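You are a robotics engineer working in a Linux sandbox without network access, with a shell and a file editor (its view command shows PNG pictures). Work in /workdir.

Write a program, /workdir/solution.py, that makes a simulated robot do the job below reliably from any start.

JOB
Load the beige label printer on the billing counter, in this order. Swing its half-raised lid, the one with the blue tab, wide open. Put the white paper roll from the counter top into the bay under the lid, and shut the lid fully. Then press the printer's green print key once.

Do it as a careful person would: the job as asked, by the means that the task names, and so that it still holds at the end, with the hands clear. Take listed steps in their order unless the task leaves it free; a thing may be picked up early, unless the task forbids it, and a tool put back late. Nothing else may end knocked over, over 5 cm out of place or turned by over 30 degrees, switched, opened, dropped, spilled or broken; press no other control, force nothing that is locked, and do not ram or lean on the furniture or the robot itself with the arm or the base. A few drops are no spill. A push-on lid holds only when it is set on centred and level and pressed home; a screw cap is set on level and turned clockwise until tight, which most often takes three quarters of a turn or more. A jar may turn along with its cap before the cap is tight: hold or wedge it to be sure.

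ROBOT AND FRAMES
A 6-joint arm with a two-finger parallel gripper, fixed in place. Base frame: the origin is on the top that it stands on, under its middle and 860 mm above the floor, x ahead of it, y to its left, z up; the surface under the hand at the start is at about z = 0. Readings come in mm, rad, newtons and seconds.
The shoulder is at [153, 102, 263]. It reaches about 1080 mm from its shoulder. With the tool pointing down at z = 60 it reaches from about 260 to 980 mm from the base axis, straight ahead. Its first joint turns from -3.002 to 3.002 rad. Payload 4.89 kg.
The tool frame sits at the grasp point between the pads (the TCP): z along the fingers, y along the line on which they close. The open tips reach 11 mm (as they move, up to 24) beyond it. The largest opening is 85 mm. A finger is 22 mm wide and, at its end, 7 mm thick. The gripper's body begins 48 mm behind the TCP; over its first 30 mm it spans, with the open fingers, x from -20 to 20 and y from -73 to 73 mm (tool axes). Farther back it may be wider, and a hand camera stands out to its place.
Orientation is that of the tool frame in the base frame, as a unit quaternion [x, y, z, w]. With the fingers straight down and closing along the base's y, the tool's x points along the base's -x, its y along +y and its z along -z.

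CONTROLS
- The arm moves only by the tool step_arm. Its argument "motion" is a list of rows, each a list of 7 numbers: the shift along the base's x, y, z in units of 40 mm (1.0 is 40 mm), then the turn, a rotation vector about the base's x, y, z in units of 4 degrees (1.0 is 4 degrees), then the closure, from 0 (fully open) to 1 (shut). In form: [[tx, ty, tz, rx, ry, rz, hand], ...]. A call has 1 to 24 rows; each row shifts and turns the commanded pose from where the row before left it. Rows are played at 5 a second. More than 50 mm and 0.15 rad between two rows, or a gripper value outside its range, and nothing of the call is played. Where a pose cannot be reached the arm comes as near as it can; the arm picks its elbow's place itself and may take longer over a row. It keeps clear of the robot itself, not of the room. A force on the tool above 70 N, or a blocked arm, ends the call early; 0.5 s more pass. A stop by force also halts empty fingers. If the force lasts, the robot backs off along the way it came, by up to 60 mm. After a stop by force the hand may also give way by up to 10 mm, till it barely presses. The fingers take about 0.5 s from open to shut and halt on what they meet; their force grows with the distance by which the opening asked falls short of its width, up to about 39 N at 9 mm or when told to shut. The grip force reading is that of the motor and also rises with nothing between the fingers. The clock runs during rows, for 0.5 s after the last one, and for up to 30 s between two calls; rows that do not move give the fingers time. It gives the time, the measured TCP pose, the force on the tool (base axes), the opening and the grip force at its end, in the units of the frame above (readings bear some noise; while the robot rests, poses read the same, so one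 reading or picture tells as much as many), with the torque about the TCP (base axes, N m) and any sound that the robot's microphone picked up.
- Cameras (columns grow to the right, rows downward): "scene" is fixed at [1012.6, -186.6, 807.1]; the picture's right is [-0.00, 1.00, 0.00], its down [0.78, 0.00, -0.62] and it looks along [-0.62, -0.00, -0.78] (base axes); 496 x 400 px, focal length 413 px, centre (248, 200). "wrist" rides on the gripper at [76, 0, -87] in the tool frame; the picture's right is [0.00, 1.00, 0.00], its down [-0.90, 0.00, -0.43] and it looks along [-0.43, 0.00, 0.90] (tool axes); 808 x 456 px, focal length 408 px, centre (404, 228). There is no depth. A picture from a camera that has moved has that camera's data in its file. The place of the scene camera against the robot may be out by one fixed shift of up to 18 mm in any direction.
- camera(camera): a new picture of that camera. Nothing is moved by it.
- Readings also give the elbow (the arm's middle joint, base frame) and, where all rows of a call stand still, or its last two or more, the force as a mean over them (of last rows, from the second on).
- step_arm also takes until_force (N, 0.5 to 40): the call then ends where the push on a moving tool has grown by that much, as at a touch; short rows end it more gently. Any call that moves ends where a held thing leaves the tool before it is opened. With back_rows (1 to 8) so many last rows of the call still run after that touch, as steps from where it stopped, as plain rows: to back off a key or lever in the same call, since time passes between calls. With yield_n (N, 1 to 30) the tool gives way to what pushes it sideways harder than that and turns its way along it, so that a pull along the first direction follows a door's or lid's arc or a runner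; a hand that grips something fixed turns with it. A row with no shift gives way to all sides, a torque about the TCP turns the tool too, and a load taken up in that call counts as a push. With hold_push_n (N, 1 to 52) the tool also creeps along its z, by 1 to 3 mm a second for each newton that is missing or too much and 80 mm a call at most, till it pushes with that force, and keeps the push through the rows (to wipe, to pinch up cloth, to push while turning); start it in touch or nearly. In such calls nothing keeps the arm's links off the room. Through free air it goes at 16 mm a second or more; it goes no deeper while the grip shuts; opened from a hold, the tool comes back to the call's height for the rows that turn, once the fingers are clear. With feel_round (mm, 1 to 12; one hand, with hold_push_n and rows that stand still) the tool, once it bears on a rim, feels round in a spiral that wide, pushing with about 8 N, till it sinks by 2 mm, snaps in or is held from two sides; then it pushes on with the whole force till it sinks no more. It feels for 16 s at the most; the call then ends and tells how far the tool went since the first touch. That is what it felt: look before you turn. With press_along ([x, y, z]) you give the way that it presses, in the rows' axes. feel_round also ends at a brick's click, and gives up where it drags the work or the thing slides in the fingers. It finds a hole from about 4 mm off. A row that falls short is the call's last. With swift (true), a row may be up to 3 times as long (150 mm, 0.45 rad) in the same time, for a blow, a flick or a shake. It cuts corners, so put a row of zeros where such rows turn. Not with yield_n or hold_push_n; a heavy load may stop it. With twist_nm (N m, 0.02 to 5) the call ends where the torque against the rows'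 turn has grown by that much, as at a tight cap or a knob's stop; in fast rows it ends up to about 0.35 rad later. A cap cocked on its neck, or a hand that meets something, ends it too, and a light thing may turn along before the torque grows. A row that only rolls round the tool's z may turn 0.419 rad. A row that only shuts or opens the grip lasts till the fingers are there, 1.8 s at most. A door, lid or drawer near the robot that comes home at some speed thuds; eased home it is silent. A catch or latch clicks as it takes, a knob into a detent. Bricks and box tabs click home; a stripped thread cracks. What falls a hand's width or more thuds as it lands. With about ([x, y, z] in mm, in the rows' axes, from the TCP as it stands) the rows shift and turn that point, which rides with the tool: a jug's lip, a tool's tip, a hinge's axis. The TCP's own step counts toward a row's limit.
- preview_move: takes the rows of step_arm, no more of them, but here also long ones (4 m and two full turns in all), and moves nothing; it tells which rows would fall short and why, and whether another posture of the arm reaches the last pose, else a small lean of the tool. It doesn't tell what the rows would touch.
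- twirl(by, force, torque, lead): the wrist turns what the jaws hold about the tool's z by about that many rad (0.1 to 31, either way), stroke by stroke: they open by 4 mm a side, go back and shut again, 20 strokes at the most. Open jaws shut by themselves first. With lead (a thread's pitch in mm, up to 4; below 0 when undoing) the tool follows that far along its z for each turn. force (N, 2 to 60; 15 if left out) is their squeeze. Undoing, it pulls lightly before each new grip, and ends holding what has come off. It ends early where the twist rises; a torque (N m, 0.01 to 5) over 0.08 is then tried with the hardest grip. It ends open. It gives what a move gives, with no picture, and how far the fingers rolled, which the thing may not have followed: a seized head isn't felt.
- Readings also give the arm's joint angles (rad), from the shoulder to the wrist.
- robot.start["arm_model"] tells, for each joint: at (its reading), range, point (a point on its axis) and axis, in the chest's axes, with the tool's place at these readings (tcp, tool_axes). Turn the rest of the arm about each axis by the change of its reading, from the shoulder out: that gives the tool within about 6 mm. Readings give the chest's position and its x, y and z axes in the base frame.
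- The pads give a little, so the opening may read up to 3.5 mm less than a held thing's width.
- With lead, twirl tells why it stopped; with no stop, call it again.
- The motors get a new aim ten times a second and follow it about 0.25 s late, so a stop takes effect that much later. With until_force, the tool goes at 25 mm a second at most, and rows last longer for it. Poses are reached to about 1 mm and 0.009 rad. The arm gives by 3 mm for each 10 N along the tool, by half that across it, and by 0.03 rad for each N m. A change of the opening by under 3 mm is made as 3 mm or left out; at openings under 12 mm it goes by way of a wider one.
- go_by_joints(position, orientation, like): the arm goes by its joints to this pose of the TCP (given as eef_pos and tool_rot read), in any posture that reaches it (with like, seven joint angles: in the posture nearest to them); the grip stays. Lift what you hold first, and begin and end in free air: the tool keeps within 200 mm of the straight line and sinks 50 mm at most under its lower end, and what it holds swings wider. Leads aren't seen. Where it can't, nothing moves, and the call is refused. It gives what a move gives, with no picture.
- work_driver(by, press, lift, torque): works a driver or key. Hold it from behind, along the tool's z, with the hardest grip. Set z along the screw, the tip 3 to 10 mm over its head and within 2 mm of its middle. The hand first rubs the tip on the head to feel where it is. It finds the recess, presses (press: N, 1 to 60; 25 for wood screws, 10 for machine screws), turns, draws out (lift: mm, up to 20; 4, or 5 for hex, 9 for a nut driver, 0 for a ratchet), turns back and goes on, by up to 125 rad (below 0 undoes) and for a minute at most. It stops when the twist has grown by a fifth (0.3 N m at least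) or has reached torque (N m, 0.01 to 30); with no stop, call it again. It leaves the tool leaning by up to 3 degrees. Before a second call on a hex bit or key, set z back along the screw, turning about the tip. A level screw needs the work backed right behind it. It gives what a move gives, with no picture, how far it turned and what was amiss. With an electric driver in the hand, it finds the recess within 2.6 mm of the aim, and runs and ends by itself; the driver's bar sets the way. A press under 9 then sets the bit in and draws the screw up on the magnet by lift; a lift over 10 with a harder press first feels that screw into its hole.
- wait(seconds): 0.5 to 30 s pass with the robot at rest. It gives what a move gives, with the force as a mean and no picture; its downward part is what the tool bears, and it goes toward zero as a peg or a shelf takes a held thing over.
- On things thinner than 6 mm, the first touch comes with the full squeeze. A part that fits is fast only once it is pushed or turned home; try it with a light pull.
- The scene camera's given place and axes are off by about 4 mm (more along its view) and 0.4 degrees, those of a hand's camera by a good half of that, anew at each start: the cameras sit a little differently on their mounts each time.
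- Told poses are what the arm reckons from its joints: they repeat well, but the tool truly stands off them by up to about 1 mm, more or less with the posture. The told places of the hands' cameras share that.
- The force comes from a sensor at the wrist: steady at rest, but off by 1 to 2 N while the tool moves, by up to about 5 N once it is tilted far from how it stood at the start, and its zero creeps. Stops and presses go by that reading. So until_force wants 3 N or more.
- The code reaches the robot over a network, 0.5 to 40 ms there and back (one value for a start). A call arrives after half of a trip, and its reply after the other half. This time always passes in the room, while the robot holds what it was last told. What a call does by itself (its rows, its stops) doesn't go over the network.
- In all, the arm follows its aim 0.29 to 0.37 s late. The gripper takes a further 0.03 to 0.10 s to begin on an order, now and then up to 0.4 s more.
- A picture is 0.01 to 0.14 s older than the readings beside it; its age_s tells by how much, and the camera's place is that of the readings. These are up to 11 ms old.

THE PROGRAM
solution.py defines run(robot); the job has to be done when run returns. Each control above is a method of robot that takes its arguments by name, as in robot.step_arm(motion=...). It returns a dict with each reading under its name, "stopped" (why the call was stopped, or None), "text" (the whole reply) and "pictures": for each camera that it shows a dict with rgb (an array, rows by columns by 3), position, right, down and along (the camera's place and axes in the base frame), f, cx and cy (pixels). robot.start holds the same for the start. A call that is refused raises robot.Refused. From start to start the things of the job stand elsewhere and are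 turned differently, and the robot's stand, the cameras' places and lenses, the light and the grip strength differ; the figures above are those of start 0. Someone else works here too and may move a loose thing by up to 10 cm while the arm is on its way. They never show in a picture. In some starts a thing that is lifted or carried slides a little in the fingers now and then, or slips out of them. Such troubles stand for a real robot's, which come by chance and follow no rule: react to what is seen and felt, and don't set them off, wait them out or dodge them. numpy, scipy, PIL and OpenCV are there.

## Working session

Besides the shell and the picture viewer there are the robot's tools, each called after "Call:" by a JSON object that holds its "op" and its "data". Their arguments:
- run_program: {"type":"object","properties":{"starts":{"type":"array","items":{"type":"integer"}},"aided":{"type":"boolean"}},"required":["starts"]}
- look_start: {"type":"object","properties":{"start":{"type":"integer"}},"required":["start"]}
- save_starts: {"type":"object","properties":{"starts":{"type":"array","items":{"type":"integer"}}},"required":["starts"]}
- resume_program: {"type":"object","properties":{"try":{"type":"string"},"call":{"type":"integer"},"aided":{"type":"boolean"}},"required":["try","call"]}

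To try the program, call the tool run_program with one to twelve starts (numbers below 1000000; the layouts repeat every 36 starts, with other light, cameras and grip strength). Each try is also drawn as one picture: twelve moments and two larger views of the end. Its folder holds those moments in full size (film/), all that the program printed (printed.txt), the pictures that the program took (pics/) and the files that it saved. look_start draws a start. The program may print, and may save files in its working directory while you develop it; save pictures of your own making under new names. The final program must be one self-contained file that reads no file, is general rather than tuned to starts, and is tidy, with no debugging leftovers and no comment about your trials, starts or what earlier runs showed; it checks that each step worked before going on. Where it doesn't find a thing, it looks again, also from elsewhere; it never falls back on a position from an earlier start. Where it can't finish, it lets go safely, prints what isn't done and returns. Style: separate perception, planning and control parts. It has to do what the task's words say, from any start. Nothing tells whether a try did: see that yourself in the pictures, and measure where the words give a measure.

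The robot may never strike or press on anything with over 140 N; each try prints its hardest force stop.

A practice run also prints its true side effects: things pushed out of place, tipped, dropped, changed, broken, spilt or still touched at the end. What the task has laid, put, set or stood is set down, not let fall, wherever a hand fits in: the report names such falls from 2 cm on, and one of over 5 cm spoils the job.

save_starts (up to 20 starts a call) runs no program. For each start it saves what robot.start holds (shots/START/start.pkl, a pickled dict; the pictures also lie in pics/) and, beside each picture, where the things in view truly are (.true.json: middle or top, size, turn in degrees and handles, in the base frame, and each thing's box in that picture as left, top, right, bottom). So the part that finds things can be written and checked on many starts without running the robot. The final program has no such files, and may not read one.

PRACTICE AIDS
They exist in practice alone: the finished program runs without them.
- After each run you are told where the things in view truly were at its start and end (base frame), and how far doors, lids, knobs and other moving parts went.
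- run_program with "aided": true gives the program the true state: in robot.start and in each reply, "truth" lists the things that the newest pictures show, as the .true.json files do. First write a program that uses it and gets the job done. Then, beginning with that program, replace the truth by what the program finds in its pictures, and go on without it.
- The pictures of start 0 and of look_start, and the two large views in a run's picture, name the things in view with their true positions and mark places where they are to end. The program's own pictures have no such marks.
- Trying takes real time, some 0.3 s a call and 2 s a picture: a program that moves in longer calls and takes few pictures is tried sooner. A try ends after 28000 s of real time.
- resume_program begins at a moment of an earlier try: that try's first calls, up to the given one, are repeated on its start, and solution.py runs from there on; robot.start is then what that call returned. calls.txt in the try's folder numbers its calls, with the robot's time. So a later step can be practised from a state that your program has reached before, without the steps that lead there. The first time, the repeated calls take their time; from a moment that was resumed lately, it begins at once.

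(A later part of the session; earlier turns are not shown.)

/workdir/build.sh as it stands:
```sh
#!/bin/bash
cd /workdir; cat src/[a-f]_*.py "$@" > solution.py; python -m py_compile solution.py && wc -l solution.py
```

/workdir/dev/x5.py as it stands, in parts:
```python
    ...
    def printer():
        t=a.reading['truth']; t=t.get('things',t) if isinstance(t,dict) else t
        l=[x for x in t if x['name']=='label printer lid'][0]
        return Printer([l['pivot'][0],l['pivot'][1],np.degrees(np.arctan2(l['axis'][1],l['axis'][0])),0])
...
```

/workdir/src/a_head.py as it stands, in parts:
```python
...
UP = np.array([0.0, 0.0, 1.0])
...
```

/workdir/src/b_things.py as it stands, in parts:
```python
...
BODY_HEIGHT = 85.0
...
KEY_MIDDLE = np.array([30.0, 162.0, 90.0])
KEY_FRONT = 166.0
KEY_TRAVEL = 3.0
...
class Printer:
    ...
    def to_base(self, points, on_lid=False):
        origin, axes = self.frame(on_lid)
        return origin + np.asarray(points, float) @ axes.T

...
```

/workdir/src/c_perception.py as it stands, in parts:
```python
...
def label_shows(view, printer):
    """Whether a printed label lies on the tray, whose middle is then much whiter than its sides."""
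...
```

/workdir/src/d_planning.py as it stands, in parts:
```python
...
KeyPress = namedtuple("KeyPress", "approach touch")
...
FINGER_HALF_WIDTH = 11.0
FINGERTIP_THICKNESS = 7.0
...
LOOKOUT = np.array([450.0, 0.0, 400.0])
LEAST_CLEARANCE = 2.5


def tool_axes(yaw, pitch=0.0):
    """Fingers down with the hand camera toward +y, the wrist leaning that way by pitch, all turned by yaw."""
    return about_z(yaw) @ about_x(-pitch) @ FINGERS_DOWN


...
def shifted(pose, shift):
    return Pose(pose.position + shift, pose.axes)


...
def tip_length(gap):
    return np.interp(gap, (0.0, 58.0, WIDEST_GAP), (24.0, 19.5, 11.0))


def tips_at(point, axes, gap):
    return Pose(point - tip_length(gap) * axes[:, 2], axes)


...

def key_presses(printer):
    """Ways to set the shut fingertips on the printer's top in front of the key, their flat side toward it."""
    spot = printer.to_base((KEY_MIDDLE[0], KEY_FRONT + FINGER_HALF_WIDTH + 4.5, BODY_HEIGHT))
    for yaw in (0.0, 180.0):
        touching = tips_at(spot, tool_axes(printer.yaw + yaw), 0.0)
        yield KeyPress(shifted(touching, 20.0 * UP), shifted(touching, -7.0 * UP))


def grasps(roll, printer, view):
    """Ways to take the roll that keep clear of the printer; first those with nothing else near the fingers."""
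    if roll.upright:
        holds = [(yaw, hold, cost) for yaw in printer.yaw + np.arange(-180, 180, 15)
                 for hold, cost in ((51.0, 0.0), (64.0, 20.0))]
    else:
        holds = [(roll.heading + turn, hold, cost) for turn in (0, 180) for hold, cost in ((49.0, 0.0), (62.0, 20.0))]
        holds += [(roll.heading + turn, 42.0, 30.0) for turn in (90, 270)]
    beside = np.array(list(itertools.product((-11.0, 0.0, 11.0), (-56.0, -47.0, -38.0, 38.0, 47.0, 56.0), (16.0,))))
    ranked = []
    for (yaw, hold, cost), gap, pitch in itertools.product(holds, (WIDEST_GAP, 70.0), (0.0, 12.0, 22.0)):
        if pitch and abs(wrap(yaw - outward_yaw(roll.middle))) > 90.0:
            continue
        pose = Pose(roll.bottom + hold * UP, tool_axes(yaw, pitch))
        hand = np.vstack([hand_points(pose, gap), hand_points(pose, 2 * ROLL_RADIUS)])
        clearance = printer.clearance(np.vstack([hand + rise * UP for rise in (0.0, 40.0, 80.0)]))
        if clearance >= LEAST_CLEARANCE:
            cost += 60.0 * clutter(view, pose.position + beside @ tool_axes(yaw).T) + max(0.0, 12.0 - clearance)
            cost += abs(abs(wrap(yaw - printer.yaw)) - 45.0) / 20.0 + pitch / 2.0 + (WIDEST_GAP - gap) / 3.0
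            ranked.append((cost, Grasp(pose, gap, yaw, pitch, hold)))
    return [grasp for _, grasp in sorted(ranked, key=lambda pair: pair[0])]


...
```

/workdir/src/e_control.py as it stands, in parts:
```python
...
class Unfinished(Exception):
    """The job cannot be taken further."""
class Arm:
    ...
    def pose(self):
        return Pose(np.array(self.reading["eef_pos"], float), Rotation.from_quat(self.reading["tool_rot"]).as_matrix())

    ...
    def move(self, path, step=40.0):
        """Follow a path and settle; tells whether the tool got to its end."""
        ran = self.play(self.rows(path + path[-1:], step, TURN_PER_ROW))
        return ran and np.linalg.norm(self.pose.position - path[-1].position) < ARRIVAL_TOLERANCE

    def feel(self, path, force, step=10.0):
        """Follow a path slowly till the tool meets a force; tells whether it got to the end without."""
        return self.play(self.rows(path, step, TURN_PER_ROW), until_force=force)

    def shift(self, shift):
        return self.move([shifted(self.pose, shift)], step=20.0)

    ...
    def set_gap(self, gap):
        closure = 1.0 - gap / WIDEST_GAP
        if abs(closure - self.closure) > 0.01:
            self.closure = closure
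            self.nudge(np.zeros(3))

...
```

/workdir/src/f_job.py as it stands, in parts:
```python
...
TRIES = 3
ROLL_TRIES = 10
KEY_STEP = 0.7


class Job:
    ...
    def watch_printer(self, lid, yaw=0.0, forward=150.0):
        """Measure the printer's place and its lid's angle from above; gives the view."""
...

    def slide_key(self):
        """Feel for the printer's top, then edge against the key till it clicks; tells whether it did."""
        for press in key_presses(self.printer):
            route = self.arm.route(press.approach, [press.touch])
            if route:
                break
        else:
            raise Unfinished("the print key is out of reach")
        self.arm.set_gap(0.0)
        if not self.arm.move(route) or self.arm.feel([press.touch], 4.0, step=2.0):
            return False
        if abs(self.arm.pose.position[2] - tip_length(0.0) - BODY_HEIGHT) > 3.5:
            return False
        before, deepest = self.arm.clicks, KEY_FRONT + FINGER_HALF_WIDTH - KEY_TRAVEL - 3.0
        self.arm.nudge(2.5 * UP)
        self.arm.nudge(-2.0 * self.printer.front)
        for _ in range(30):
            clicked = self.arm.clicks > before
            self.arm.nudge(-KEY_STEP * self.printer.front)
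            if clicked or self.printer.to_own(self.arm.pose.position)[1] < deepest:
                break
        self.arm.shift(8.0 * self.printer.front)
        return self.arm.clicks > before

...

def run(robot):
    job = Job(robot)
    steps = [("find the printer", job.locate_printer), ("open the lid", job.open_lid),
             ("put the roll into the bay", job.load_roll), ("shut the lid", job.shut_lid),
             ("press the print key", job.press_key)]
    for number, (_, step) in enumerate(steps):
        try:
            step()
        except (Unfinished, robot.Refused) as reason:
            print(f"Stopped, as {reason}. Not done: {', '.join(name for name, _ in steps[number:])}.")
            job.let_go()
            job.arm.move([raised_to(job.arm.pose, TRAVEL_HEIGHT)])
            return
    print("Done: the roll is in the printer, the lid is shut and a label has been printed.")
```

```bash
cd /workdir && cat src/c_perception.py
```

```text
# ======================================================================================================
# Perception
# ======================================================================================================

Sighting = namedtuple("Sighting", "thing quality")

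EDGE_CONTRAST = np.array([0.07, 0.10, 0.10, 0.06])  # least step across an edge, for each colour feature
FULL_CONTRAST = np.array([0.30, 0.40, 0.50, 0.50])
COLOUR_WEIGHTS = {PALE: 2.0, GREEN: 1.0, BLUE: 1.0}
PRINTER_GLIMPSED, PRINTER_SEEN = 0.45, 0.62  # qualities at which a fit is worth a closer look, or counts
ROLL_GLIMPSED, ROLL_SEEN = 0.60, 0.80
SEARCH_RADIUS = (180.0, 1000.0)  # about the base axis


class View:
    """A picture with its camera's geometry.

    The colour features are logarithms, so that their differences depend on neither the brightness nor
    the colour cast of the camera.
    """

    def __init__(self, picture, eye_offset=0.0):
        self.eye = np.array(picture["position"], float) + eye_offset
        self.axes = np.array([picture["right"], picture["down"], picture["along"]], float)
        self.focal = float(picture["f"])
        self.centre = np.array([picture["cx"], picture["cy"]], float) - 0.5
        rgb = cv2.GaussianBlur(np.asarray(picture["rgb"], np.float32), (0, 0), 0.7)
        red, green, blue = np.moveaxis(np.log(rgb + 10.0), 2, 0)
        self.features = np.stack([(green + blue) / 2 - red, green - (2 * red + blue) / 3, blue - red, blue])
        self.size = np.array(rgb.shape[1::-1])

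    def project(self, points):
        own = (points - self.eye) @ self.axes.T
        return self.centre + self.focal * own[..., :2] / np.maximum(own[..., 2:], 1.0)

    def sees(self, points):
        pixels = self.project(points)
        return np.all((pixels > 3) & (pixels < self.size - 4), axis=-1) & ((points - self.eye) @ self.axes[2] > 20)

    def rays(self, pixels):
        return unit((pixels - self.centre) / self.focal @ self.axes[:2] + self.axes[2])

    def on_level(self, pixels, height):
        """Where the pixels' rays meet the level plane at this height."""
        rays = self.rays(pixels)
        return self.eye + rays * ((height - self.eye[2]) / np.minimum(rays[..., 2:], -1e-3))

    def pixels_per_mm(self, points):
        return self.focal / np.maximum((points - self.eye) @ self.axes[2], 20.0)

    def sample(self, colours, pixels):
        """The colour features at these pixels, interpolated."""
        pixels = np.clip(pixels, 0, self.size - 1.001)
        whole = pixels.astype(int)
        (x, y), (dx, dy), f = np.moveaxis(whole, -1, 0), np.moveaxis(pixels - whole, -1, 0), self.features
        return ((f[colours, y, x] * (1 - dx) + f[colours, y, x + 1] * dx) * (1 - dy)
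                + (f[colours, y + 1, x] * (1 - dx) + f[colours, y + 1, x + 1] * dx) * dy)

    def find_edges(self, outline, reach):
        """How far along each normal the feature falls most, in pixels, and whether that is a clear edge."""
        steps = np.arange(-np.ceil(reach) - 1.5, np.ceil(reach) + 1.6, 0.5)
        lines = outline.pixels[:, None] + steps[:, None] * outline.normals[:, None]
        along = outline.normals[:, None, ::-1] * (1, -1)
        profile = np.mean([self.sample(outline.colours[:, None], lines + k * along) for k in (-1.5, 0, 1.5)], axis=0)
        fall, steps = profile[:, :-6] - profile[:, 6:], steps[3:-3]
        best = np.argmax(fall * (1 - 0.3 * (steps / steps[-1]) ** 2), axis=1)
        clear = (fall[np.arange(len(best)), best] > EDGE_CONTRAST[outline.colours]) & (np.abs(steps[best]) < steps[-1])
        return steps[best], clear

    def spots(self, colour, count):
        """The pixels of the small spots that stand out most in a colour feature."""
        feature = self.features[colour]
        width = int(self.size[0] / 22)
        contrast = cv2.GaussianBlur(feature, (0, 0), width / 16) - cv2.blur(feature, (2 * width, 2 * width))
        peaks = (contrast == cv2.dilate(contrast, np.ones((width, width)))) & (contrast > 0.15)
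        found = []
        for y, x in sorted(np.argwhere(peaks), key=lambda peak: -contrast[tuple(peak)])[:count]:
            labels = cv2.connectedComponents((contrast > 0.6 * contrast[y, x]).astype(np.uint8))[1]
            found.append(np.argwhere(labels == labels[y, x]).mean(0)[::-1])
        return found


def fit_outline(thing, view, reaches, spread):
    """Move a thing till its outline lies on the picture's edges.

    reaches are how far, in mm, edges are sought in each round; spread is how unsure each param is.
    """
    prior, stiffness = thing.params, 1.0 / np.square(spread)
    for reach in reaches:
        outline = thing.outline(view)
        if len(outline.pixels) < 12:
            break
        reach = max(2.5, reach * np.median(view.pixels_per_mm(thing.place(outline.handles))))
        offsets, clear = view.find_edges(outline, reach)
        nudged = [view.project(thing.with_params(thing.params + nudge).place(outline.handles)) for nudge in np.eye(4)]
        slopes = np.sum((np.array(nudged) - outline.pixels) * outline.normals, axis=2).T
        step = np.zeros(4)
        for width in (reach, reach / 2, reach / 4):
            weights = clear / (1 + ((offsets - slopes @ step) / max(width, 1.0)) ** 2) ** 2 / 4
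            step = np.linalg.solve(slopes.T @ (weights[:, None] * slopes) + np.diag(stiffness),
                                   slopes.T @ (weights * offsets) + stiffness * (prior - thing.params))
        thing = thing.with_params(thing.params + step)
    return thing


def outline_support(thing, view, slack):
    """The outline, and which of its points lie within slack mm of an edge of the picture."""
    outline = thing.outline(view)
    if len(outline.pixels) < 12:
        return outline, np.zeros(len(outline.pixels), bool)
    slack = max(1.0, slack * np.median(view.pixels_per_mm(thing.place(outline.handles))))
    offsets, clear = view.find_edges(outline, slack + 3.0)
    return outline, clear & (np.abs(offsets) <= slack)


def best_of(sightings):
    return max(sightings, key=lambda sighting: sighting.quality, default=Sighting(None, 0.0))


def mean_by_colour(values, colours):
    """A mean over the printer's outline in which each colour has its weight however many points it has."""
    seen = [colour for colour in COLOUR_WEIGHTS if np.count_nonzero(colours == colour) > 3]
    if PALE not in seen or len(seen) < 2:
        return 0.0
    return np.average([values[colours == c].mean() for c in seen], weights=[COLOUR_WEIGHTS[c] for c in seen])


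def printer_likeness(printer, view):
    """A rough measure, forgiving of a few mm, of how well the colours on both sides of the outline fit."""
    outline = printer.outline(view)
    depth = np.where(outline.colours == PALE, 8.0, 3.0) * view.pixels_per_mm(printer.place(outline.handles))
    across = depth[:, None] * outline.normals
    fall = view.sample(outline.colours, outline.pixels - across) - view.sample(outline.colours, outline.pixels + across)
    return mean_by_colour(np.clip(fall / FULL_CONTRAST[outline.colours], -1, 1), outline.colours)


def fit_printer(view, guess):
    printer = fit_outline(guess, view, (14, 10, 7, 4, 3, 3), (30.0, 30.0, 10.0, 10.0))
    outline, supported = outline_support(printer, view, 2.0)
    return Sighting(printer, mean_by_colour(supported, outline.colours))


def track_printer(view, guess):
    """The printer near where it is believed to be, with the lid at any angle."""
    first = fit_printer(view, guess)
    lids = sorted((first.thing.with_lid(angle) for angle in np.arange(0.0, LID_WIDE_OPEN + 1, 2.5)),
                  key=lambda candidate: -printer_likeness(candidate, view))
    return best_of([first] + [fit_printer(view, candidate) for candidate in lids[:3]])


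def find_printer(view, lid):
    """The printer anywhere in the picture: it is tried at all turns about each green or blue spot."""
    model = Printer([0.0, 0.0, 0.0, lid])
    guesses = []
    for colour, anchor in ((GREEN, KEY_MIDDLE), (BLUE, model.to_base(TAB_MIDDLE, on_lid=True))):
        for pixel in view.spots(colour, 5):
            point = view.on_level(pixel, anchor[2])
            if SEARCH_RADIUS[0] < np.linalg.norm(point[:2]) < SEARCH_RADIUS[1]:
                turns = [Printer([*(point - about_z(yaw) @ anchor)[:2], yaw, lid]) for yaw in range(-180, 180, 6)]
                guesses.append(max(((printer_likeness(p, view), p) for p in turns), key=lambda pair: pair[0]))
    guesses.sort(key=lambda pair: -pair[0])
    return best_of([track_printer(view, guess) for _, guess in guesses[:3]])


def white_spots(view, near, radius, count):
    """The middles of roll-sized white spots, as pixels, within a radius of a place."""
    step = int(view.size[0] / 130)
    pixels = np.moveaxis(np.mgrid[:view.size[1]:step, :view.size[0]:step][::-1], 0, -1).astype(float)
    points = view.on_level(pixels, ROLL_LENGTH / 2)
    size = (ROLL_RADIUS * view.pixels_per_mm(points))[..., None, None]
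    inner = pixels[..., None, :] + size * np.vstack([0.4 * circle(6), 0.8 * circle(10)])
    outer = pixels[..., None, :] + size * 1.6 * circle(14)
    inner_white, outer_white = view.sample(WHITE, inner), view.sample(WHITE, outer)
    contrast = (np.quantile(inner_white, 0.2, axis=-1) + inner_white.mean(-1)
                - np.quantile(outer_white, 0.7, axis=-1) - outer_white.mean(-1)) / 2
    from_base = np.linalg.norm(points[..., :2], axis=-1)
    contrast[(np.linalg.norm((points - near)[..., :2], axis=-1) > radius) | (from_base < SEARCH_RADIUS[0])
             | (from_base > SEARCH_RADIUS[1]) | (np.median(view.sample(PALE, inner), axis=-1) < -0.35)] = -np.inf
    found = []
    while len(found) < count and contrast.max() > 0.0:
        best = np.unravel_index(np.argmax(contrast), contrast.shape)
        found.append(pixels[best])
        contrast[np.linalg.norm(pixels - pixels[best], axis=-1) < 1.3 * size[best].item()] = -np.inf
    return found


def whiter_than_printer(view, printer, points):
    """Whether the picture at each point is brighter and less yellow than the printer's top."""
    beige = view.project(printer.to_base([(u, v, BODY_HEIGHT) for u in (-55, -20, 5, 55) for v in (138, 148, 176)]))
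    brighter, bluer = (view.sample(colour, view.project(points)) - np.median(view.sample(colour, beige))
                       for colour in (WHITE, BLUE))
    return brighter + 2.0 * bluer > 0.08


def bay_is_loaded(view, printer):
    """Whether white paper shows in the open bay."""
    across = np.linspace(-45.0, 45.0, 19)
    points = printer.to_base(BAY_MIDDLE + [(u, v, ROLL_LENGTH - 3.0) for u in across for v in across])
    return whiter_than_printer(view, printer, points).mean() > 0.06


def roll_quality(roll, view):
    """How well the picture bears out the roll's outline, its plain white paper and, if upright, its core."""
    outline, supported = outline_support(roll, view, 1.2)
    rings = [roll.top + radius * np.column_stack([circle(16), np.zeros(16)]) for radius in (2.5, 13.0, 22.0)]
    if roll.printer.level_under(roll.middle) > 0 and whiter_than_printer(view, roll.printer, rings[1]).mean() < 0.3:
        return 0.0
    if roll.upright:
        core, *paper = (view.sample(WHITE, view.project(ring)) for ring in rings)
        core_shows = np.clip((np.quantile(paper, 0.15) - core.mean()) / 0.25, 0, 1)
        return 0.8 * supported.sum() / max(len(supported), 1.5 * Roll.LOOP_POINTS) + 0.45 * core_shows - 0.15
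    strips = roll.place(np.array([[(across, np.sqrt(ROLL_RADIUS ** 2 - across ** 2), along)
                                   for along in np.linspace(-22, 22, 30)] for across in np.linspace(-16, 16, 9)]))
    roughness = np.abs(np.diff(view.sample(WHITE, view.project(strips)), axis=1)).mean()
    return supported.sum() / max(len(supported), 0.7 * Roll.LOOP_POINTS) - np.clip(20 * (roughness - 0.015), 0, 0.5)


def fit_roll(view, pixel, printer):
    """The upright or lying roll that best explains a white spot, on the counter or on top of something."""
    sightings = []
    for height in (0.0, BODY_HEIGHT / 2, BODY_HEIGHT):
        level = printer.level_under(view.on_level(pixel, height + ROLL_LENGTH))
        known = abs(level - height) < 15.0
        bottom = level if known else height
        middle = view.on_level(pixel, bottom + ROLL_LENGTH / 2)
        under_top = view.on_level(pixel, bottom + ROLL_LENGTH) - ROLL_LENGTH / 2 * UP
        guesses = [Roll([*point, 0.0], True, printer) for point in (middle, under_top)]
        guesses += [Roll([*(middle + under_top) / 2, heading], False, printer) for heading in range(0, 180, 30)]
        for guess in guesses:
            roll = fit_outline(guess, view, (14, 9, 5, 3), (30.0, 30.0, 0.2 if known else 4.0, 30.0))
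            sightings.append(Sighting(roll, roll_quality(roll, view) - (0.0 if known else 0.08)))
        if best_of(sightings).quality > 0.85:
            break
    return best_of(sightings)


def find_rolls(view, printer, near=np.zeros(3), radius=np.inf, count=4):
    """All that looks like the roll within a radius of a place, the best first."""
    sightings = [fit_roll(view, pixel, printer) for pixel in white_spots(view, near, radius, count)]
    return sorted((s for s in sightings if s.quality >= ROLL_GLIMPSED), key=lambda sighting: -sighting.quality)


def clutter(view, points):
    """The share of the points at which the picture shows something other than the brown counter."""
    counter = np.quantile(view.features[PALE, ::8, ::8], 0.2)
    return np.mean(view.sample(PALE, view.project(points)) > counter + 0.3)


def label_shows(view, printer):
    """Whether a printed label lies on the tray, whose middle is then much whiter than its sides."""
    def whiteness(across):
        points = [(u, v, TRAY_HEIGHT) for u in across for v in np.linspace(220, 275, 12)]
        return np.median(view.sample(WHITE, view.project(printer.to_base(points))))

    return whiteness(np.linspace(-22, 22, 9)) - whiteness((-42, -39, 39, 42)) > 0.2
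```

```bash
cd /workdir && python - <<'EOF'
import re
p='src/d_planning.py'; s=open(p).read()
old=s[s.index('def key_presses'):s.index('def grasps')]
new='''def key_presses(printer):
    """Ways to set the shut fingertips on the printer's top in front of the key, one upright edge toward it."""
    spot = printer.to_base((KEY_MIDDLE[0], KEY_FRONT + KEY_RUN_UP, BODY_HEIGHT))
    corners = np.array([(x * FINGER_HALF_WIDTH, y * FINGERTIP_THICKNESS, 0.0) for x in (-1, 1) for y in (-1, 1)])
    for yaw in (25.0, -25.0, 155.0, -155.0):
        axes = tool_axes(printer.yaw + yaw)
        leading = min(corners @ axes.T, key=lambda corner: corner @ printer.front)
        touching = tips_at(spot - leading, axes, 0.0)
        yield KeyPress(shifted(touching, 20.0 * UP), shifted(touching, -7.0 * UP))


'''
s=s.replace(old,new)
s=s.replace("LEAST_CLEARANCE = 2.5\n","LEAST_CLEARANCE = 2.5\nKEY_RUN_UP = 5.0\n")
open(p,'w').write(s)

p='src/f_job.py'; s=open(p).read()
old=s[s.index('    def slide_key'):s.index('def run(robot)')]
new='''    def stand_before_key(self):
        """Feel for the printer's top in front of the key, and hold the fingertips just above it."""
        for press in key_presses(self.printer):
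            route = self.arm.route(press.approach, [press.touch])
            if route:
                self.arm.set_gap(0.0)
                touched = self.arm.move(route) and not self.arm.feel([press.touch], 4.0, step=2.0)
                on_top = abs(self.arm.pose.position[2] - tip_length(0.0) - BODY_HEIGHT) < 3.5
                return touched and on_top and self.arm.shift(2.5 * UP)
        raise Unfinished("the print key is out of reach")

    def push_key(self, depth):
        """Push the key in and let it out again in one even stroke; tells whether it clicked."""
        clicks, start = self.arm.clicks, self.arm.pose
        inside = shifted(start, -(KEY_RUN_UP + depth) * self.printer.front)
        self.arm.move([inside, inside, start], step=1.2)
        return self.arm.clicks > clicks

    def press_key(self):
        for attempt in range(TRIES):
            clicked = self.stand_before_key() and self.push_key(KEY_TRAVEL + 1.5 * (1 + attempt))
            if label_shows(self.watch_printer(0.0, forward=220.0), self.printer):
                return
            if clicked:
                raise Unfinished("the key clicked, but no label shows on the tray")
        raise Unfinished("the print key does not go in")


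'''
s=s.replace(old,new).replace("KEY_STEP = 0.7\n","")
open(p,'w').write(s)
EOF
./build.sh dev/log.py; ls runs | tail -5
```

```text
1027 solution.py
011_start4
012_start1
013_start1
014_start1
015_start1
```

Call:
{"op": "run_program", "data": {"starts": [1,21,15,24,2,3]}}

```text
start 1: the program ran to its end; ended at 123 s after 74 calls; force stops 0; side effects: none; picture: runs/016_start1/film.png
truly, at the start (base frame, mm): label printer lid middle [420.0, -356.0, 126.0], turned to 30.0 degrees (shut 0.0, open 100.0); thermal paper roll middle [740.0, 49.0, 29.0], turned 14.0 degrees; label printer roll bay top [420.0, -350.0, 8.0], turned 180.0 degrees; note checker plug middle [80.0, -538.0, 150.0], turned -180.0 degrees; label printer plug middle [390.0, -538.0, 150.0], turned -180.0 degrees; note checker middle [80.0, -360.0, 65.0], turned -180.0 degrees; note checker cord middle [82.0, -502.0, 37.0]; label printer cord middle [392.0, -494.0, 35.0]
truly, at the end (base frame, mm): label printer lid middle [420.0, -346.0, 92.0], turned to -0.0 degrees (shut 0.0, open 100.0); label printer print key middle [450.0, -252.0, 85.0], slid to -0.0 (shut 0.0, open 3.0); label printer middle [420.0, -263.0, 43.0], turned 180.0 degrees; card reader pay key middle [640.0, -185.0, 38.0], slid to -0.0 (shut 0.0, open 3.0); label printer plug middle [390.0, -538.0, 150.0], turned -180.0 degrees; card reader middle [660.0, -265.0, 48.0], turned 180.0 degrees; label printer cord middle [392.0, -494.0, 35.0]; banknote middle [180.0, -80.0, 0.0], its own corners [[250.0, -48.0, 0.0], [110.0, -48.0, 0.0], [110.0, -112.0, 0.0], [250.0, -112.0, 0.0]], 100% lying open; voucher card middle [650.0, -20.0, 1.0], turned -172.0 degrees; card reader plug middle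 [660.0, -538.0, 150.0], turned -180.0 degrees
truly, parts that move: label printer lid turns from 0 (shut) to 100 (open) degrees: 30 at the start, -0 to 100 on the way, -0 at the end; card reader pay key slides from 0 (shut) to 3 (open) mm: -0 at the start, -0 to -0 on the way, -0 at the end; label printer print key slides from 0 (shut) to 3 (open) mm: -0 at the start, -0 to -0 on the way, -0 at the end; pens drawer slides from 0 (shut) to 336 (open) mm: 0 at the start, 0 to 0 on the way, 0 at the end; bags drawer slides from 0 (shut) to 336 (open) mm: 0 at the start, 0 to 0 on the way, 0 at the end
Done: the roll is in the printer, the lid is shut and a label has been printed.

start 21: the program ran to its end; ended at 112 s after 112 calls; force stops 0; side effects: none; picture: runs/016_start21/film.png
truly, at the start (base frame, mm): label printer lid middle [548.0, 46.0, 126.0], turned to 30.0 degrees (shut 0.0, open 100.0); thermal paper roll middle [233.0, 216.0, 29.0], turned 95.0 degrees; label printer roll bay top [544.0, 50.0, 8.0], turned -135.0 degrees; label printer print key middle [496.0, 141.0, 85.0], slid to -0.0 (shut 0.0, open 3.0); label printer plug middle [656.0, -104.0, 150.0], turned -135.0 degrees; note checker plug middle [437.0, -323.0, 150.0], turned -135.0 degrees; label printer cord middle [626.0, -72.0, 35.0]; label printer middle [483.0, 112.0, 43.0], turned -135.0 degrees
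truly, at the end (base frame, mm): label printer lid middle [542.0, 52.0, 92.0], turned to -0.0 degrees (shut 0.0, open 100.0); label printer print key middle [496.0, 141.0, 85.0], slid to -0.0 (shut 0.0, open 3.0); label printer middle [483.0, 112.0, 43.0], turned -135.0 degrees; card reader pay key middle [583.0, 322.0, 38.0], slid to -0.0 (shut 0.0, open 3.0); label printer plug middle [656.0, -104.0, 150.0], turned -135.0 degrees; card reader middle [654.0, 280.0, 48.0], turned -135.0 degrees; banknote middle [184.0, 71.0, 0.0], its own corners [[211.0, 143.0, 0.0], [112.0, 44.0, 0.0], [157.0, -1.0, 0.0], [256.0, 98.0, 0.0]], 100% lying open; label printer cord middle [626.0, -72.0, 35.0]
truly, parts that move: label printer lid turns from 0 (shut) to 100 (open) degrees: 30 at the start, -0 to 100 on the way, -0 at the end; label printer print key slides from 0 (shut) to 3 (open) mm: -0 at the start, -0 to -0 on the way, -0 at the end; card reader pay key slides from 0 (shut) to 3 (open) mm: -0 at the start, -0 to -0 on the way, -0 at the end
Done: the roll is in the printer, the lid is shut and a label has been printed.

start 15: the program ran to its end; ended at 124 s after 112 calls; force stops 0; side effects: none; picture: runs/016_start15/film.png
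truly, at the start (base frame, mm): label printer lid middle [46.0, -548.0, 126.0], turned to 30.0 degrees (shut 0.0, open 100.0); thermal paper roll middle [195.0, -233.0, 29.0], turned -138.0 degrees; label printer print key middle [140.0, -496.0, 85.0], slid to -0.0 (shut 0.0, open 3.0); label printer plug middle [-104.0, -656.0, 150.0], turned 135.0 degrees; label printer middle [111.0, -483.0, 43.0], turned 135.0 degrees; card reader plug middle [87.0, -847.0, 150.0], turned 135.0 degrees; label printer cord middle [-72.0, -626.0, 35.0]; card reader pay key middle [322.0, -583.0, 38.0], slid to -0.0 (shut 0.0, open 3.0); card reader middle [279.0, -654.0, 48.0], turned 135.0 degrees
truly, at the end (base frame, mm): label printer lid middle [52.0, -542.0, 92.0], turned to -0.0 degrees (shut 0.0, open 100.0); label printer print key middle [140.0, -496.0, 85.0], slid to -0.0 (shut 0.0, open 3.0); label printer middle [111.0, -483.0, 43.0], turned 135.0 degrees; card reader pay key middle [322.0, -583.0, 38.0], slid to -0.0 (shut 0.0, open 3.0); label printer plug middle [-104.0, -656.0, 150.0], turned 135.0 degrees; card reader middle [279.0, -654.0, 48.0], turned 135.0 degrees; label printer cord middle [-72.0, -626.0, 35.0]; banknote middle [71.0, -184.0, 0.0], its own corners [[143.0, -211.0, 0.0], [44.0, -112.0, 0.0], [-1.0, -157.0, 0.0], [98.0, -256.0, 0.0]], 100% lying open
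truly, parts that move: label printer lid turns from 0 (shut) to 100 (open) degrees: 30 at the start, -0 to 100 on the way, -0 at the end; label printer print key slides from 0 (shut) to 3 (open) mm: -0 at the start, -0 to -0 on the way, -0 at the end; card reader pay key slides from 0 (shut) to 3 (open) mm: -0 at the start, -0 to -0 on the way, -0 at the end
Done: the roll is in the printer, the lid is shut and a label has been printed.

start 24: the program ran to its end; ended at 125 s after 180 calls; force stops 0; side effects: none; picture: runs/016_start24/film.png
truly, at the start (base frame, mm): label printer lid middle [470.0, -356.0, 126.0], turned to 30.0 degrees (shut 0.0, open 100.0); thermal paper roll middle [346.0, 49.0, 29.0], turned 135.0 degrees; label printer roll bay top [470.0, -350.0, 8.0], turned 180.0 degrees; label printer print key middle [500.0, -252.0, 85.0], slid to -0.0 (shut 0.0, open 3.0); label printer plug middle [440.0, -538.0, 150.0], turned 180.0 degrees; note checker plug middle [130.0, -538.0, 150.0], turned 180.0 degrees; note checker middle [130.0, -360.0, 65.0], turned 180.0 degrees; label printer middle [470.0, -263.0, 43.0], turned 180.0 degrees; label printer cord middle [442.0, -494.0, 35.0]; note checker cord middle [132.0, -502.0, 37.0]
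truly, at the end (base frame, mm): label printer lid middle [470.0, -347.0, 92.0], turned to -0.0 degrees (shut 0.0, open 100.0); label printer print key middle [500.0, -252.0, 85.0], slid to -0.0 (shut 0.0, open 3.0); label printer middle [470.0, -263.0, 43.0], turned 180.0 degrees; card reader pay key middle [690.0, -185.0, 38.0], slid to -0.0 (shut 0.0, open 3.0); label printer plug middle [440.0, -538.0, 150.0], turned 180.0 degrees; card reader middle [710.0, -265.0, 48.0], turned 180.0 degrees; label printer cord middle [442.0, -494.0, 35.0]; banknote middle [230.0, -80.0, 0.0], its own corners [[300.0, -48.0, 0.0], [160.0, -48.0, 0.0], [160.0, -112.0, 0.0], [300.0, -112.0, 0.0]], 100% lying open
truly, parts that move: label printer lid turns from 0 (shut) to 100 (open) degrees: 30 at the start, -0 to 100 on the way, -0 at the end; label printer print key slides from 0 (shut) to 3 (open) mm: -0 at the start, -0 to -0 on the way, -0 at the end; card reader pay key slides from 0 (shut) to 3 (open) mm: -0 at the start, -0 to -0 on the way, -0 at the end; lost drawer slides from 0 (shut) to 336 (open) mm: 0 at the start, 0 to 0 on the way, 0 at the end; pens drawer slides from 0 (shut) to 336 (open) mm: 0 at the start, 0 to 0 on the way, 0 at the end
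Done: the roll is in the printer, the lid is shut and a label has been printed.

start 2: the program ran to its end; ended at 115 s after 61 calls; force stops 0; side effects: none; picture: runs/016_start2/film.png
truly, at the start (base frame, mm): label printer lid middle [420.0, -356.0, 126.0], turned to 30.0 degrees (shut 0.0, open 100.0); thermal paper roll middle [708.0, 87.0, 29.0], turned -11.0 degrees; label printer roll bay top [420.0, -350.0, 8.0], turned 180.0 degrees; label printer print key middle [450.0, -252.0, 85.0], slid to -0.0 (shut 0.0, open 3.0); card reader pay key middle [640.0, -185.0, 38.0], slid to -0.0 (shut 0.0, open 3.0); label printer middle [420.0, -263.0, 43.0], turned 180.0 degrees; voucher card middle [650.0, -20.0, 1.0], turned -172.0 degrees; card reader middle [660.0, -265.0, 48.0], turned 180.0 degrees
truly, at the end (base frame, mm): label printer lid middle [420.0, -346.0, 92.0], turned to -0.0 degrees (shut 0.0, open 100.0); label printer print key middle [450.0, -252.0, 85.0], slid to -0.0 (shut 0.0, open 3.0); label printer middle [420.0, -263.0, 43.0], turned 180.0 degrees; card reader pay key middle [640.0, -185.0, 38.0], slid to -0.0 (shut 0.0, open 3.0); label printer plug middle [390.0, -538.0, 150.0], turned -180.0 degrees; card reader middle [660.0, -265.0, 48.0], turned 180.0 degrees; label printer cord middle [392.0, -494.0, 35.0]; banknote middle [180.0, -80.0, 0.0], its own corners [[250.0, -48.0, 0.0], [110.0, -48.0, 0.0], [110.0, -112.0, 0.0], [250.0, -112.0, 0.0]], 100% lying open; voucher card middle [650.0, -20.0, 1.0], turned -172.0 degrees
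truly, parts that move: label printer lid turns from 0 (shut) to 100 (open) degrees: 30 at the start, -0 to 100 on the way, -0 at the end; label printer print key slides from 0 (shut) to 3 (open) mm: -0 at the start, -0 to -0 on the way, -0 at the end; card reader pay key slides from 0 (shut) to 3 (open) mm: -0 at the start, -0 to -0 on the way, -0 at the end; pens drawer slides from 0 (shut) to 336 (open) mm: 0 at the start, 0 to 0 on the way, 0 at the end; bags drawer slides from 0 (shut) to 336 (open) mm: 0 at the start, 0 to 0 on the way, 0 at the end
Done: the roll is in the printer, the lid is shut and a label has been printed.

start 3: the program ran to its end; ended at 111 s after 60 calls; force stops 0; side effects: none; picture: runs/016_start3/film.png
truly, at the start (base frame, mm): label printer lid middle [470.0, -356.0, 126.0], turned to 30.0 degrees (shut 0.0, open 100.0); thermal paper roll middle [354.0, 12.0, 29.0], turned -101.0 degrees; label printer print key middle [500.0, -252.0, 85.0], slid to -0.0 (shut 0.0, open 3.0); label printer plug middle [440.0, -538.0, 150.0], turned 180.0 degrees; note checker plug middle [130.0, -538.0, 150.0], turned 180.0 degrees; label printer cord middle [442.0, -494.0, 35.0]; label printer middle [470.0, -263.0, 43.0], turned 180.0 degrees; note checker middle [130.0, -360.0, 65.0], turned 180.0 degrees; card reader plug middle [710.0, -538.0, 150.0], turned 180.0 degrees
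truly, at the end (base frame, mm): label printer lid middle [470.0, -347.0, 92.0], turned to -0.0 degrees (shut 0.0, open 100.0); label printer print key middle [500.0, -252.0, 85.0], slid to -0.0 (shut 0.0, open 3.0); label printer middle [470.0, -263.0, 43.0], turned 180.0 degrees; card reader pay key middle [690.0, -185.0, 38.0], slid to -0.0 (shut 0.0, open 3.0); label printer plug middle [440.0, -538.0, 150.0], turned 180.0 degrees; card reader middle [710.0, -265.0, 48.0], turned 180.0 degrees; label printer cord middle [442.0, -494.0, 35.0]; banknote middle [230.0, -80.0, 0.0], its own corners [[300.0, -48.0, 0.0], [160.0, -48.0, 0.0], [160.0, -112.0, 0.0], [300.0, -112.0, 0.0]], 100% lying open
truly, parts that move: label printer lid turns from 0 (shut) to 100 (open) degrees: 30 at the start, -0 to 100 on the way, -0 at the end; label printer print key slides from 0 (shut) to 3 (open) mm: -0 at the start, -0 to -0 on the way, -0 at the end; card reader pay key slides from 0 (shut) to 3 (open) mm: -0 at the start, -0 to -0 on the way, -0 at the end; lost drawer slides from 0 (shut) to 336 (open) mm: 0 at the start, 0 to 0 on the way, 0 at the end; pens drawer slides from 0 (shut) to 336 (open) mm: 0 at the start, 0 to 0 on the way, 0 at the end
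Done: the roll is in the printer, the lid is shut and a label has been printed.
```

```bash
cd /workdir && for s in 1 21 15 24 2 3; do echo == $s; grep -E "key|thud|crack" runs/016_start$s/log.txt | cut -c1-210; done; cat runs/016_start24/log.txt | grep -v preview | cut -c1-200 | head -70
```

```text
== 1
107.4 nudge<set_gap<stand_before_key<press_key 1  [419.3, -213.8, 330.0] F [0.5, -1.2, -0.2] gap 0.0 q7 0.712   
110.4 move<stand_before_key<press_key 12  [451.9, -229.9, 128.6] F [-0.1, -1.1, 1.0] gap 0.0 q7 0.305   
113.5 feel<stand_before_key<press_key 14 {'until_force': 4.0} [452.1, -230.1, 109.0] F [0.2, -0.6, 0.8] gap 0.0 q7 0.297 stopped in row 13: the force on the tool changed by as much   
114.5 move<shift<stand_before_key<press_key 2  [452.2, -229.9, 111.3] F [0.0, -0.9, 0.0] gap 0.0 q7 0.297   
118.7 move<push_key<press_key 18  [452.1, -229.7, 111.3] F [0.3, -0.6, 0.3] gap 0.0 q7 0.298  click 
== 21
95.7 nudge<set_gap<stand_before_key<press_key 1  [446.2, 146.0, 329.8] F [0.4, -0.5, -0.1] gap 0.0 q7 0.824   
98.8 move<stand_before_key<press_key 12  [480.8, 157.9, 128.7] F [0.0, 0.2, 0.1] gap 0.0 q7 0.396   
101.9 feel<stand_before_key<press_key 14 {'until_force': 4.0} [480.4, 158.0, 108.6] F [0.2, -0.1, 0.5] gap 0.0 q7 0.401 stopped in row 13: the force on the tool changed by as much   
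102.9 move<shift<stand_before_key<press_key 2  [480.5, 157.9, 110.9] F [0.0, -0.2, -0.3] gap 0.0 q7 0.4   
107.2 move<push_key<press_key 18  [481.6, 157.7, 111.0] F [0.0, -0.4, -0.1] gap 0.0 q7 0.4   
== 15
101.5 feel<push_lid<shut_lid 13 {'until_force': 6.0} [103.4, -553.4, 119.9] F [-0.1, -0.1, 0.9] gap 0.0 q7 0.625 stopped in row 10: the force on the tool changed by as much  thud 
107.8 nudge<set_gap<stand_before_key<press_key 1  [146.4, -448.2, 329.7] F [0.3, -0.8, 0.0] gap 0.0 q7 0.686   
110.8 move<stand_before_key<press_key 12  [157.8, -481.7, 128.7] F [-0.3, -0.9, 0.9] gap 0.0 q7 0.276   
113.8 feel<stand_before_key<press_key 14 {'until_force': 4.0} [157.3, -483.2, 109.1] F [-0.1, -0.4, 1.7] gap 0.0 q7 0.279 stopped in row 12: the force on the tool changed by as much   
114.8 move<shift<stand_before_key<press_key 2  [157.2, -483.4, 111.2] F [0.6, -0.5, -0.3] gap 0.0 q7 0.279   
119.0 move<push_key<press_key 18  [157.4, -483.6, 111.3] F [0.0, 0.4, 1.0] gap 0.0 q7 0.279  click 
== 24
108.9 nudge<set_gap<stand_before_key<press_key 1  [470.2, -214.3, 330.3] F [-0.6, 0.0, -0.1] gap 0.0 q7 0.799   
112.0 move<stand_before_key<press_key 12  [500.8, -230.7, 128.7] F [-0.2, 0.3, 0.1] gap 0.0 q7 0.377   
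115.1 feel<stand_before_key<press_key 14 {'until_force': 4.0} [500.7, -230.4, 108.5] F [0.4, -0.5, 1.0] gap 0.0 q7 0.379 stopped in row 13: the force on the tool changed by as much   
116.2 move<shift<stand_before_key<press_key 2  [500.8, -230.3, 110.9] F [-0.4, 0.5, 0.0] gap 0.0 q7 0.379   
120.5 move<push_key<press_key 18  [500.9, -230.5, 110.7] F [-0.3, 1.0, 0.2] gap 0.0 q7 0.377  click 
== 2
98.2 nudge<set_gap<stand_before_key<press_key 1  [420.2, -214.1, 330.1] F [-0.6, -1.1, 0.2] gap 0.0 q7 0.714   
101.4 move<stand_before_key<press_key 12  [452.6, -229.9, 128.4] F [0.2, 0.0, 0.8] gap 0.0 q7 0.312   
104.5 feel<stand_before_key<press_key 14 {'until_force': 4.0} [453.0, -230.4, 109.2] F [0.7, -0.1, 0.7] gap 0.0 q7 0.314 stopped in row 13: the force on the tool changed by as much   
105.6 move<shift<stand_before_key<press_key 2  [452.8, -230.3, 110.9] F [-0.5, 0.2, -0.2] gap 0.0 q7 0.314   
110.0 move<push_key<press_key 18  [452.6, -230.1, 111.2] F [0.6, -0.8, -0.5] gap 0.0 q7 0.314  click 
== 3
94.8 nudge<set_gap<stand_before_key<press_key 1  [470.8, -213.7, 329.3] F [-0.4, -0.1, 0.3] gap 0.0 q7 0.803   
97.9 move<stand_before_key<press_key 12  [502.4, -230.1, 129.2] F [0.0, 0.1, 0.3] gap 0.0 q7 0.384   
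101.1 feel<stand_before_key<press_key 14 {'until_force': 4.0} [502.3, -230.1, 108.9] F [-0.3, 0.2, 1.1] gap 0.0 q7 0.387 stopped in row 13: the force on the tool changed by as much   
102.1 move<shift<stand_before_key<press_key 2  [502.3, -230.2, 111.0] F [-0.6, -0.2, 0.0] gap 0.0 q7 0.387   
106.4 move<push_key<press_key 18  [502.8, -230.0, 111.3] F [-0.5, 0.2, -0.2] gap 0.0 q7 0.387  click 
   picture 1 scene
    track_printer (('', [469.9, -419.2, -0.6, 29.5]), 0.69)
    track_printer (('', [469.8, -419.2, -0.6, 29.5]), 0.68)
    track_printer (('', [517.8, -236.3, 146.7, 26.4]), 0.22)
4.0 move<travel<look_from<watch_printer 9  [470.8, -298.6, 330.3] F [-0.7, 0.1, 0.4] gap 85.1 q7 -0.888   
   picture 2 wrist
    track_printer (('', [468.0, -416.3, -0.4, 30.1]), 0.94)
9.7 move<travel<look_from<watch_printer 24  [468.9, -297.0, 330.2] F [-0.4, 0.3, 0.2] gap 85.1 q7 1.787   
11.6 move<travel<look_from<watch_printer 6  [467.9, -296.2, 329.9] F [-0.3, 0.8, -0.1] gap 85.1 q7 2.248   
   picture 3 wrist
    track_printer (('', [470.6, -410.5, 0.1, 30.4]), 0.94)
16.1 move<travel<look_from<watch_printer 18  [470.9, -260.1, 330.3] F [0.1, 0.0, 0.1] gap 85.1 q7 0.728   
   picture 4 wrist
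    track_printer (('', [469.4, -414.5, -0.1, 30.2]), 0.84)
17.6 nudge<set_gap<push_lid<open_lid 1  [471.0, -260.2, 330.2] F [0.2, -0.2, 0.1] gap 0.0 q7 0.728   
21.3 move<push_lid<open_lid 15  [468.7, -243.8, 164.4] F [-0.3, 2.2, 3.2] gap 0.0 q7 0.895   
29.0 feel<push_lid<open_lid 24 {'until_force': 6.0} [470.2, -376.0, 222.5] F [0.2, 2.3, 1.4] gap 0.0 q7 0.667   
30.8 feel<push_lid<open_lid 4 {'until_force': 6.0} [470.3, -402.7, 227.2] F [-0.8, 0.7, 1.5] gap 0.0 q7 0.625   
33.2 feel<push_lid<open_lid 9 {'until_force': 3.0} [469.4, -410.5, 226.8] F [-0.8, 1.5, 1.7] gap 0.0 q7 0.604 stopped in row 9: the force on the tool changed by as much a  
34.5 move<shift<open_lid 3  [470.1, -385.6, 236.7] F [-0.6, 0.6, 1.5] gap 0.0 q7 0.634   
37.4 move<travel<look_from<watch_printer 11  [469.0, -264.2, 329.9] F [0.4, 0.4, -0.6] gap 0.0 q7 0.719   
38.9 nudge<set_gap<look_from<watch_printer 1  [469.0, -264.2, 329.8] F [0.1, 0.5, -0.4] gap 85.1 q7 0.719   
   picture 5 wrist
    track_printer (('', [469.3, -414.5, -0.2, 101.4]), 0.81)
   picture 6 scene
    find_rolls [((True, [349.4, 41.4, 28.5, 0.0]), 1.06), ((False, [292.0, -85.1, 28.5, 83.5]), 0.82), ((False, [-559.2, 93.5, 28.5, 36.4]), 0.68)]
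43.6 move<travel<look_from<find_roll 13  [349.4, 41.9, 218.9] F [-0.6, 0.7, 0.3] gap 85.1 q7 1.243   
   picture 7 wrist
    find_rolls [((True, [345.5, 47.4, 28.6, 0.0]), 1.07)]
    grasps (192, [(-45, 0.0, 85.0, 51.0), (45, 0.0, 85.0, 51.0), (-60, 0.0, 85.0, 51.0)])
48.6 move<take_roll<load_roll 17  [345.5, 47.6, 96.1] F [-0.4, 0.4, 0.1] gap 85.1 q7 2.04   
   picture 8 wrist
    find_rolls []
53.1 move<travel<look_from<find_roll 17  [345.1, 47.6, 219.3] F [-0.1, 0.2, 0.1] gap 85.1 q7 1.258   
   picture 9 wrist
    find_rolls [((True, [270.1, 48.2, 28.6, 0.0]), 1.07)]
56.1 move<travel<look_from<find_roll 8  [270.3, 47.9, 218.1] F [-0.5, 0.4, -0.2] gap 85.1 q7 1.129   
   picture 10 wrist
    find_rolls [((True, [271.5, 48.0, 28.6, 0.0]), 1.07), ((True, [206.3, -44.1, 28.5, 0.0]), 0.61)]
    grasps (192, [(-45, 0.0, 85.0, 51.0), (45, 0.0, 85.0, 51.0), (-60, 0.0, 85.0, 51.0)])
62.6 move<take_roll<load_roll 18  [271.6, 47.4, 95.8] F [0.3, 0.4, 1.3] gap 85.1 q7 2.314   
   picture 11 wrist
    find_rolls [((True, [270.4, 47.9, 29.1, 0.0]), 1.09)]
65.2 feel<take_roll<load_roll 5 {'until_force': 5.0} [271.3, 48.2, 51.3] F [-0.2, -0.1, 1.1] gap 85.1 q7 2.318   
67.0 nudge<set_gap<take_roll<load_roll 1  [271.2, 48.3, 51.6] F [-0.4, 0.9, 1.3] gap 55.7 q7 2.318   
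69.1 move<load_roll 7  [271.8, 48.4, 163.4] F [-0.1, 0.7, 0.0] gap 55.7 q7 2.32   
73.4 move<load_roll 18  [462.4, -357.8, 162.0] F [0.0, 0.0, 0.2] gap 55.2 q7 1.552   
78.6 feel<set_down<load_roll 11 {'until_force': 4.0} [462.4, -358.4, 59.6] F [0.0, 0.2, 2.5] gap 55.2 q7 1.553 stopped in row 11: the force on the tool changed by as much   
79.7 nudge<set_gap<set_down<load_roll 1  [462.3, -358.4, 59.5] F [-0.4, 0.8, 1.8] gap 63.2 q7 1.553   
84.0 move<travel<look_from<watch_printer 18  [470.0, -264.5, 331.1] F [-1.0, -0.1, -0.2] gap 63.2 q7 0.721   
85.1 nudge<set_gap<look_from<watch_printer 1  [470.0, -264.6, 331.1] F [-1.0, -0.2, -0.2] gap 85.1 q7 0.721   
   picture 12 wrist
    track_printer (('', [469.2, -414.3, -0.2, 101.4]), 0.86)
    bay_is_loaded True
86.4 nudge<set_gap<push_lid<shut_lid 1  [470.0, -264.5, 331.1] F [-0.9, -0.3, -0.1] gap 60.5 q7 0.721   
88.9 move<push_lid<shut_lid 9  [468.4, -469.4, 263.9] F [0.1, 0.2, 0.2] gap 60.5 q7 0.492   
96.6 feel<push_lid<shut_lid 24 {'until_force': 8.0} [469.4, -355.8, 193.2] F [-0.3, -0.4, 0.6] gap 60.5 q7 0.613   
100.5 feel<push_lid<shut_lid 12 {'until_force': 8.0} [468.7, -318.0, 122.2] F [0.2, 0.3, 1.0] gap 60.5 q7 0.656   
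103.4 feel<push_lid<shut_lid 13 {'until_force': 6.0} [470.0, -317.8, 114.1] F [-1.4, 0.5, 1.8] gap 60.5 q7 0.656 stopped in row 12: the force on the tool changed by as much   
    lid_lift -0.5972832078055745
106.1 move<travel<look_from<watch_printer 10  [470.2, -214.3, 330.4] F [-0.6, -0.1, -0.2] gap 60.5 q7 0.799   
107.2 nudge<set_gap<look_from<watch_printer 1  [470.2, -214.3, 330.4] F [-0.8, -0.1, -0.1] gap 85.1 q7 0.799   
   picture 13 wrist
    track_printer (('', [469.7, -414.2, 0.0, 0.7]), 1.0)
108.9 nudge<set_gap<stand_before_key<press_key 1  [470.2, -214.3, 330.3] F [-0.6, 0.0, -0.1] gap 0.0 q7 0.799   
112.0 move<stand_before_key<press_key 12  [500.8, -230.7, 128.7] F [-0.2, 0.3, 0.1] gap 0.0 q7 0.377   
115.1 feel<stand_before_key<press_key 14 {'until_force': 4.0} [500.7, -230.4, 108.5] F [0.4, -0.5, 1.0] gap 0.0 q7 0.379 stopped in row 13: the force on the tool changed by as much   
116.2 move<shift<stand_before_key<press_key 2  [500.8, -230.3, 110.9] F [-0.4, 0.5, 0.0] gap 0.0 q7 0.379   
120.5 move<push_key<press_key 18  [500.9, -230.5, 110.7] F [-0.3, 1.0, 0.2] gap 0.0 q7 0.377  click 
123.8 move<travel<look_from<watch_printer 13  [469.8, -194.2, 330.3] F [0.0, 0.1, 0.2] gap 0.0 q7 0.824   
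```

```bash
cd /workdir && python - <<'EOF'
p='src/f_job.py'; s=open(p).read()
old=s[s.index('    def push_key'):s.index('def run(robot)')]
new='''    def push_key(self):
        """Push the key in, farther if it has not clicked yet, and let it out again; tells whether it clicked."""
        clicks, start = self.arm.clicks, self.arm.pose
        for depth in (KEY_TRAVEL + 1.5, KEY_TRAVEL + 4.0):
            if self.arm.clicks == clicks:
                self.arm.move([shifted(start, -(KEY_RUN_UP + depth) * self.printer.front)], step=1.2)
        self.arm.move([start], step=2.0)
        return self.arm.clicks > clicks

    def press_key(self):
        for _ in range(TRIES):
            clicked = self.stand_before_key() and self.push_key()
            if label_shows(self.watch_printer(0.0, forward=220.0), self.printer):
                return
            if clicked:
                raise Unfinished("the key clicked, but no label shows on the tray")
        raise Unfinished("the print key does not go in")


'''
s=s.replace(old,new)
open(p,'w').write(s)
EOF
./build.sh dev/log.py
cat > dev/sum.sh <<'EOF'
#!/bin/bash
# summary of the logs of one run number
for d in /workdir/runs/$1_start*; do echo "== $(basename $d): $(cat $d/printed.txt | tr '\n' '|' | cut -c1-300)"; grep -E "push_key|thud|crack|left the tool|leaves|70 N|blocked" $d/log.txt | cut -c1-190; done
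EOF
chmod +x dev/sum.sh
```

```text
1029 solution.py
```

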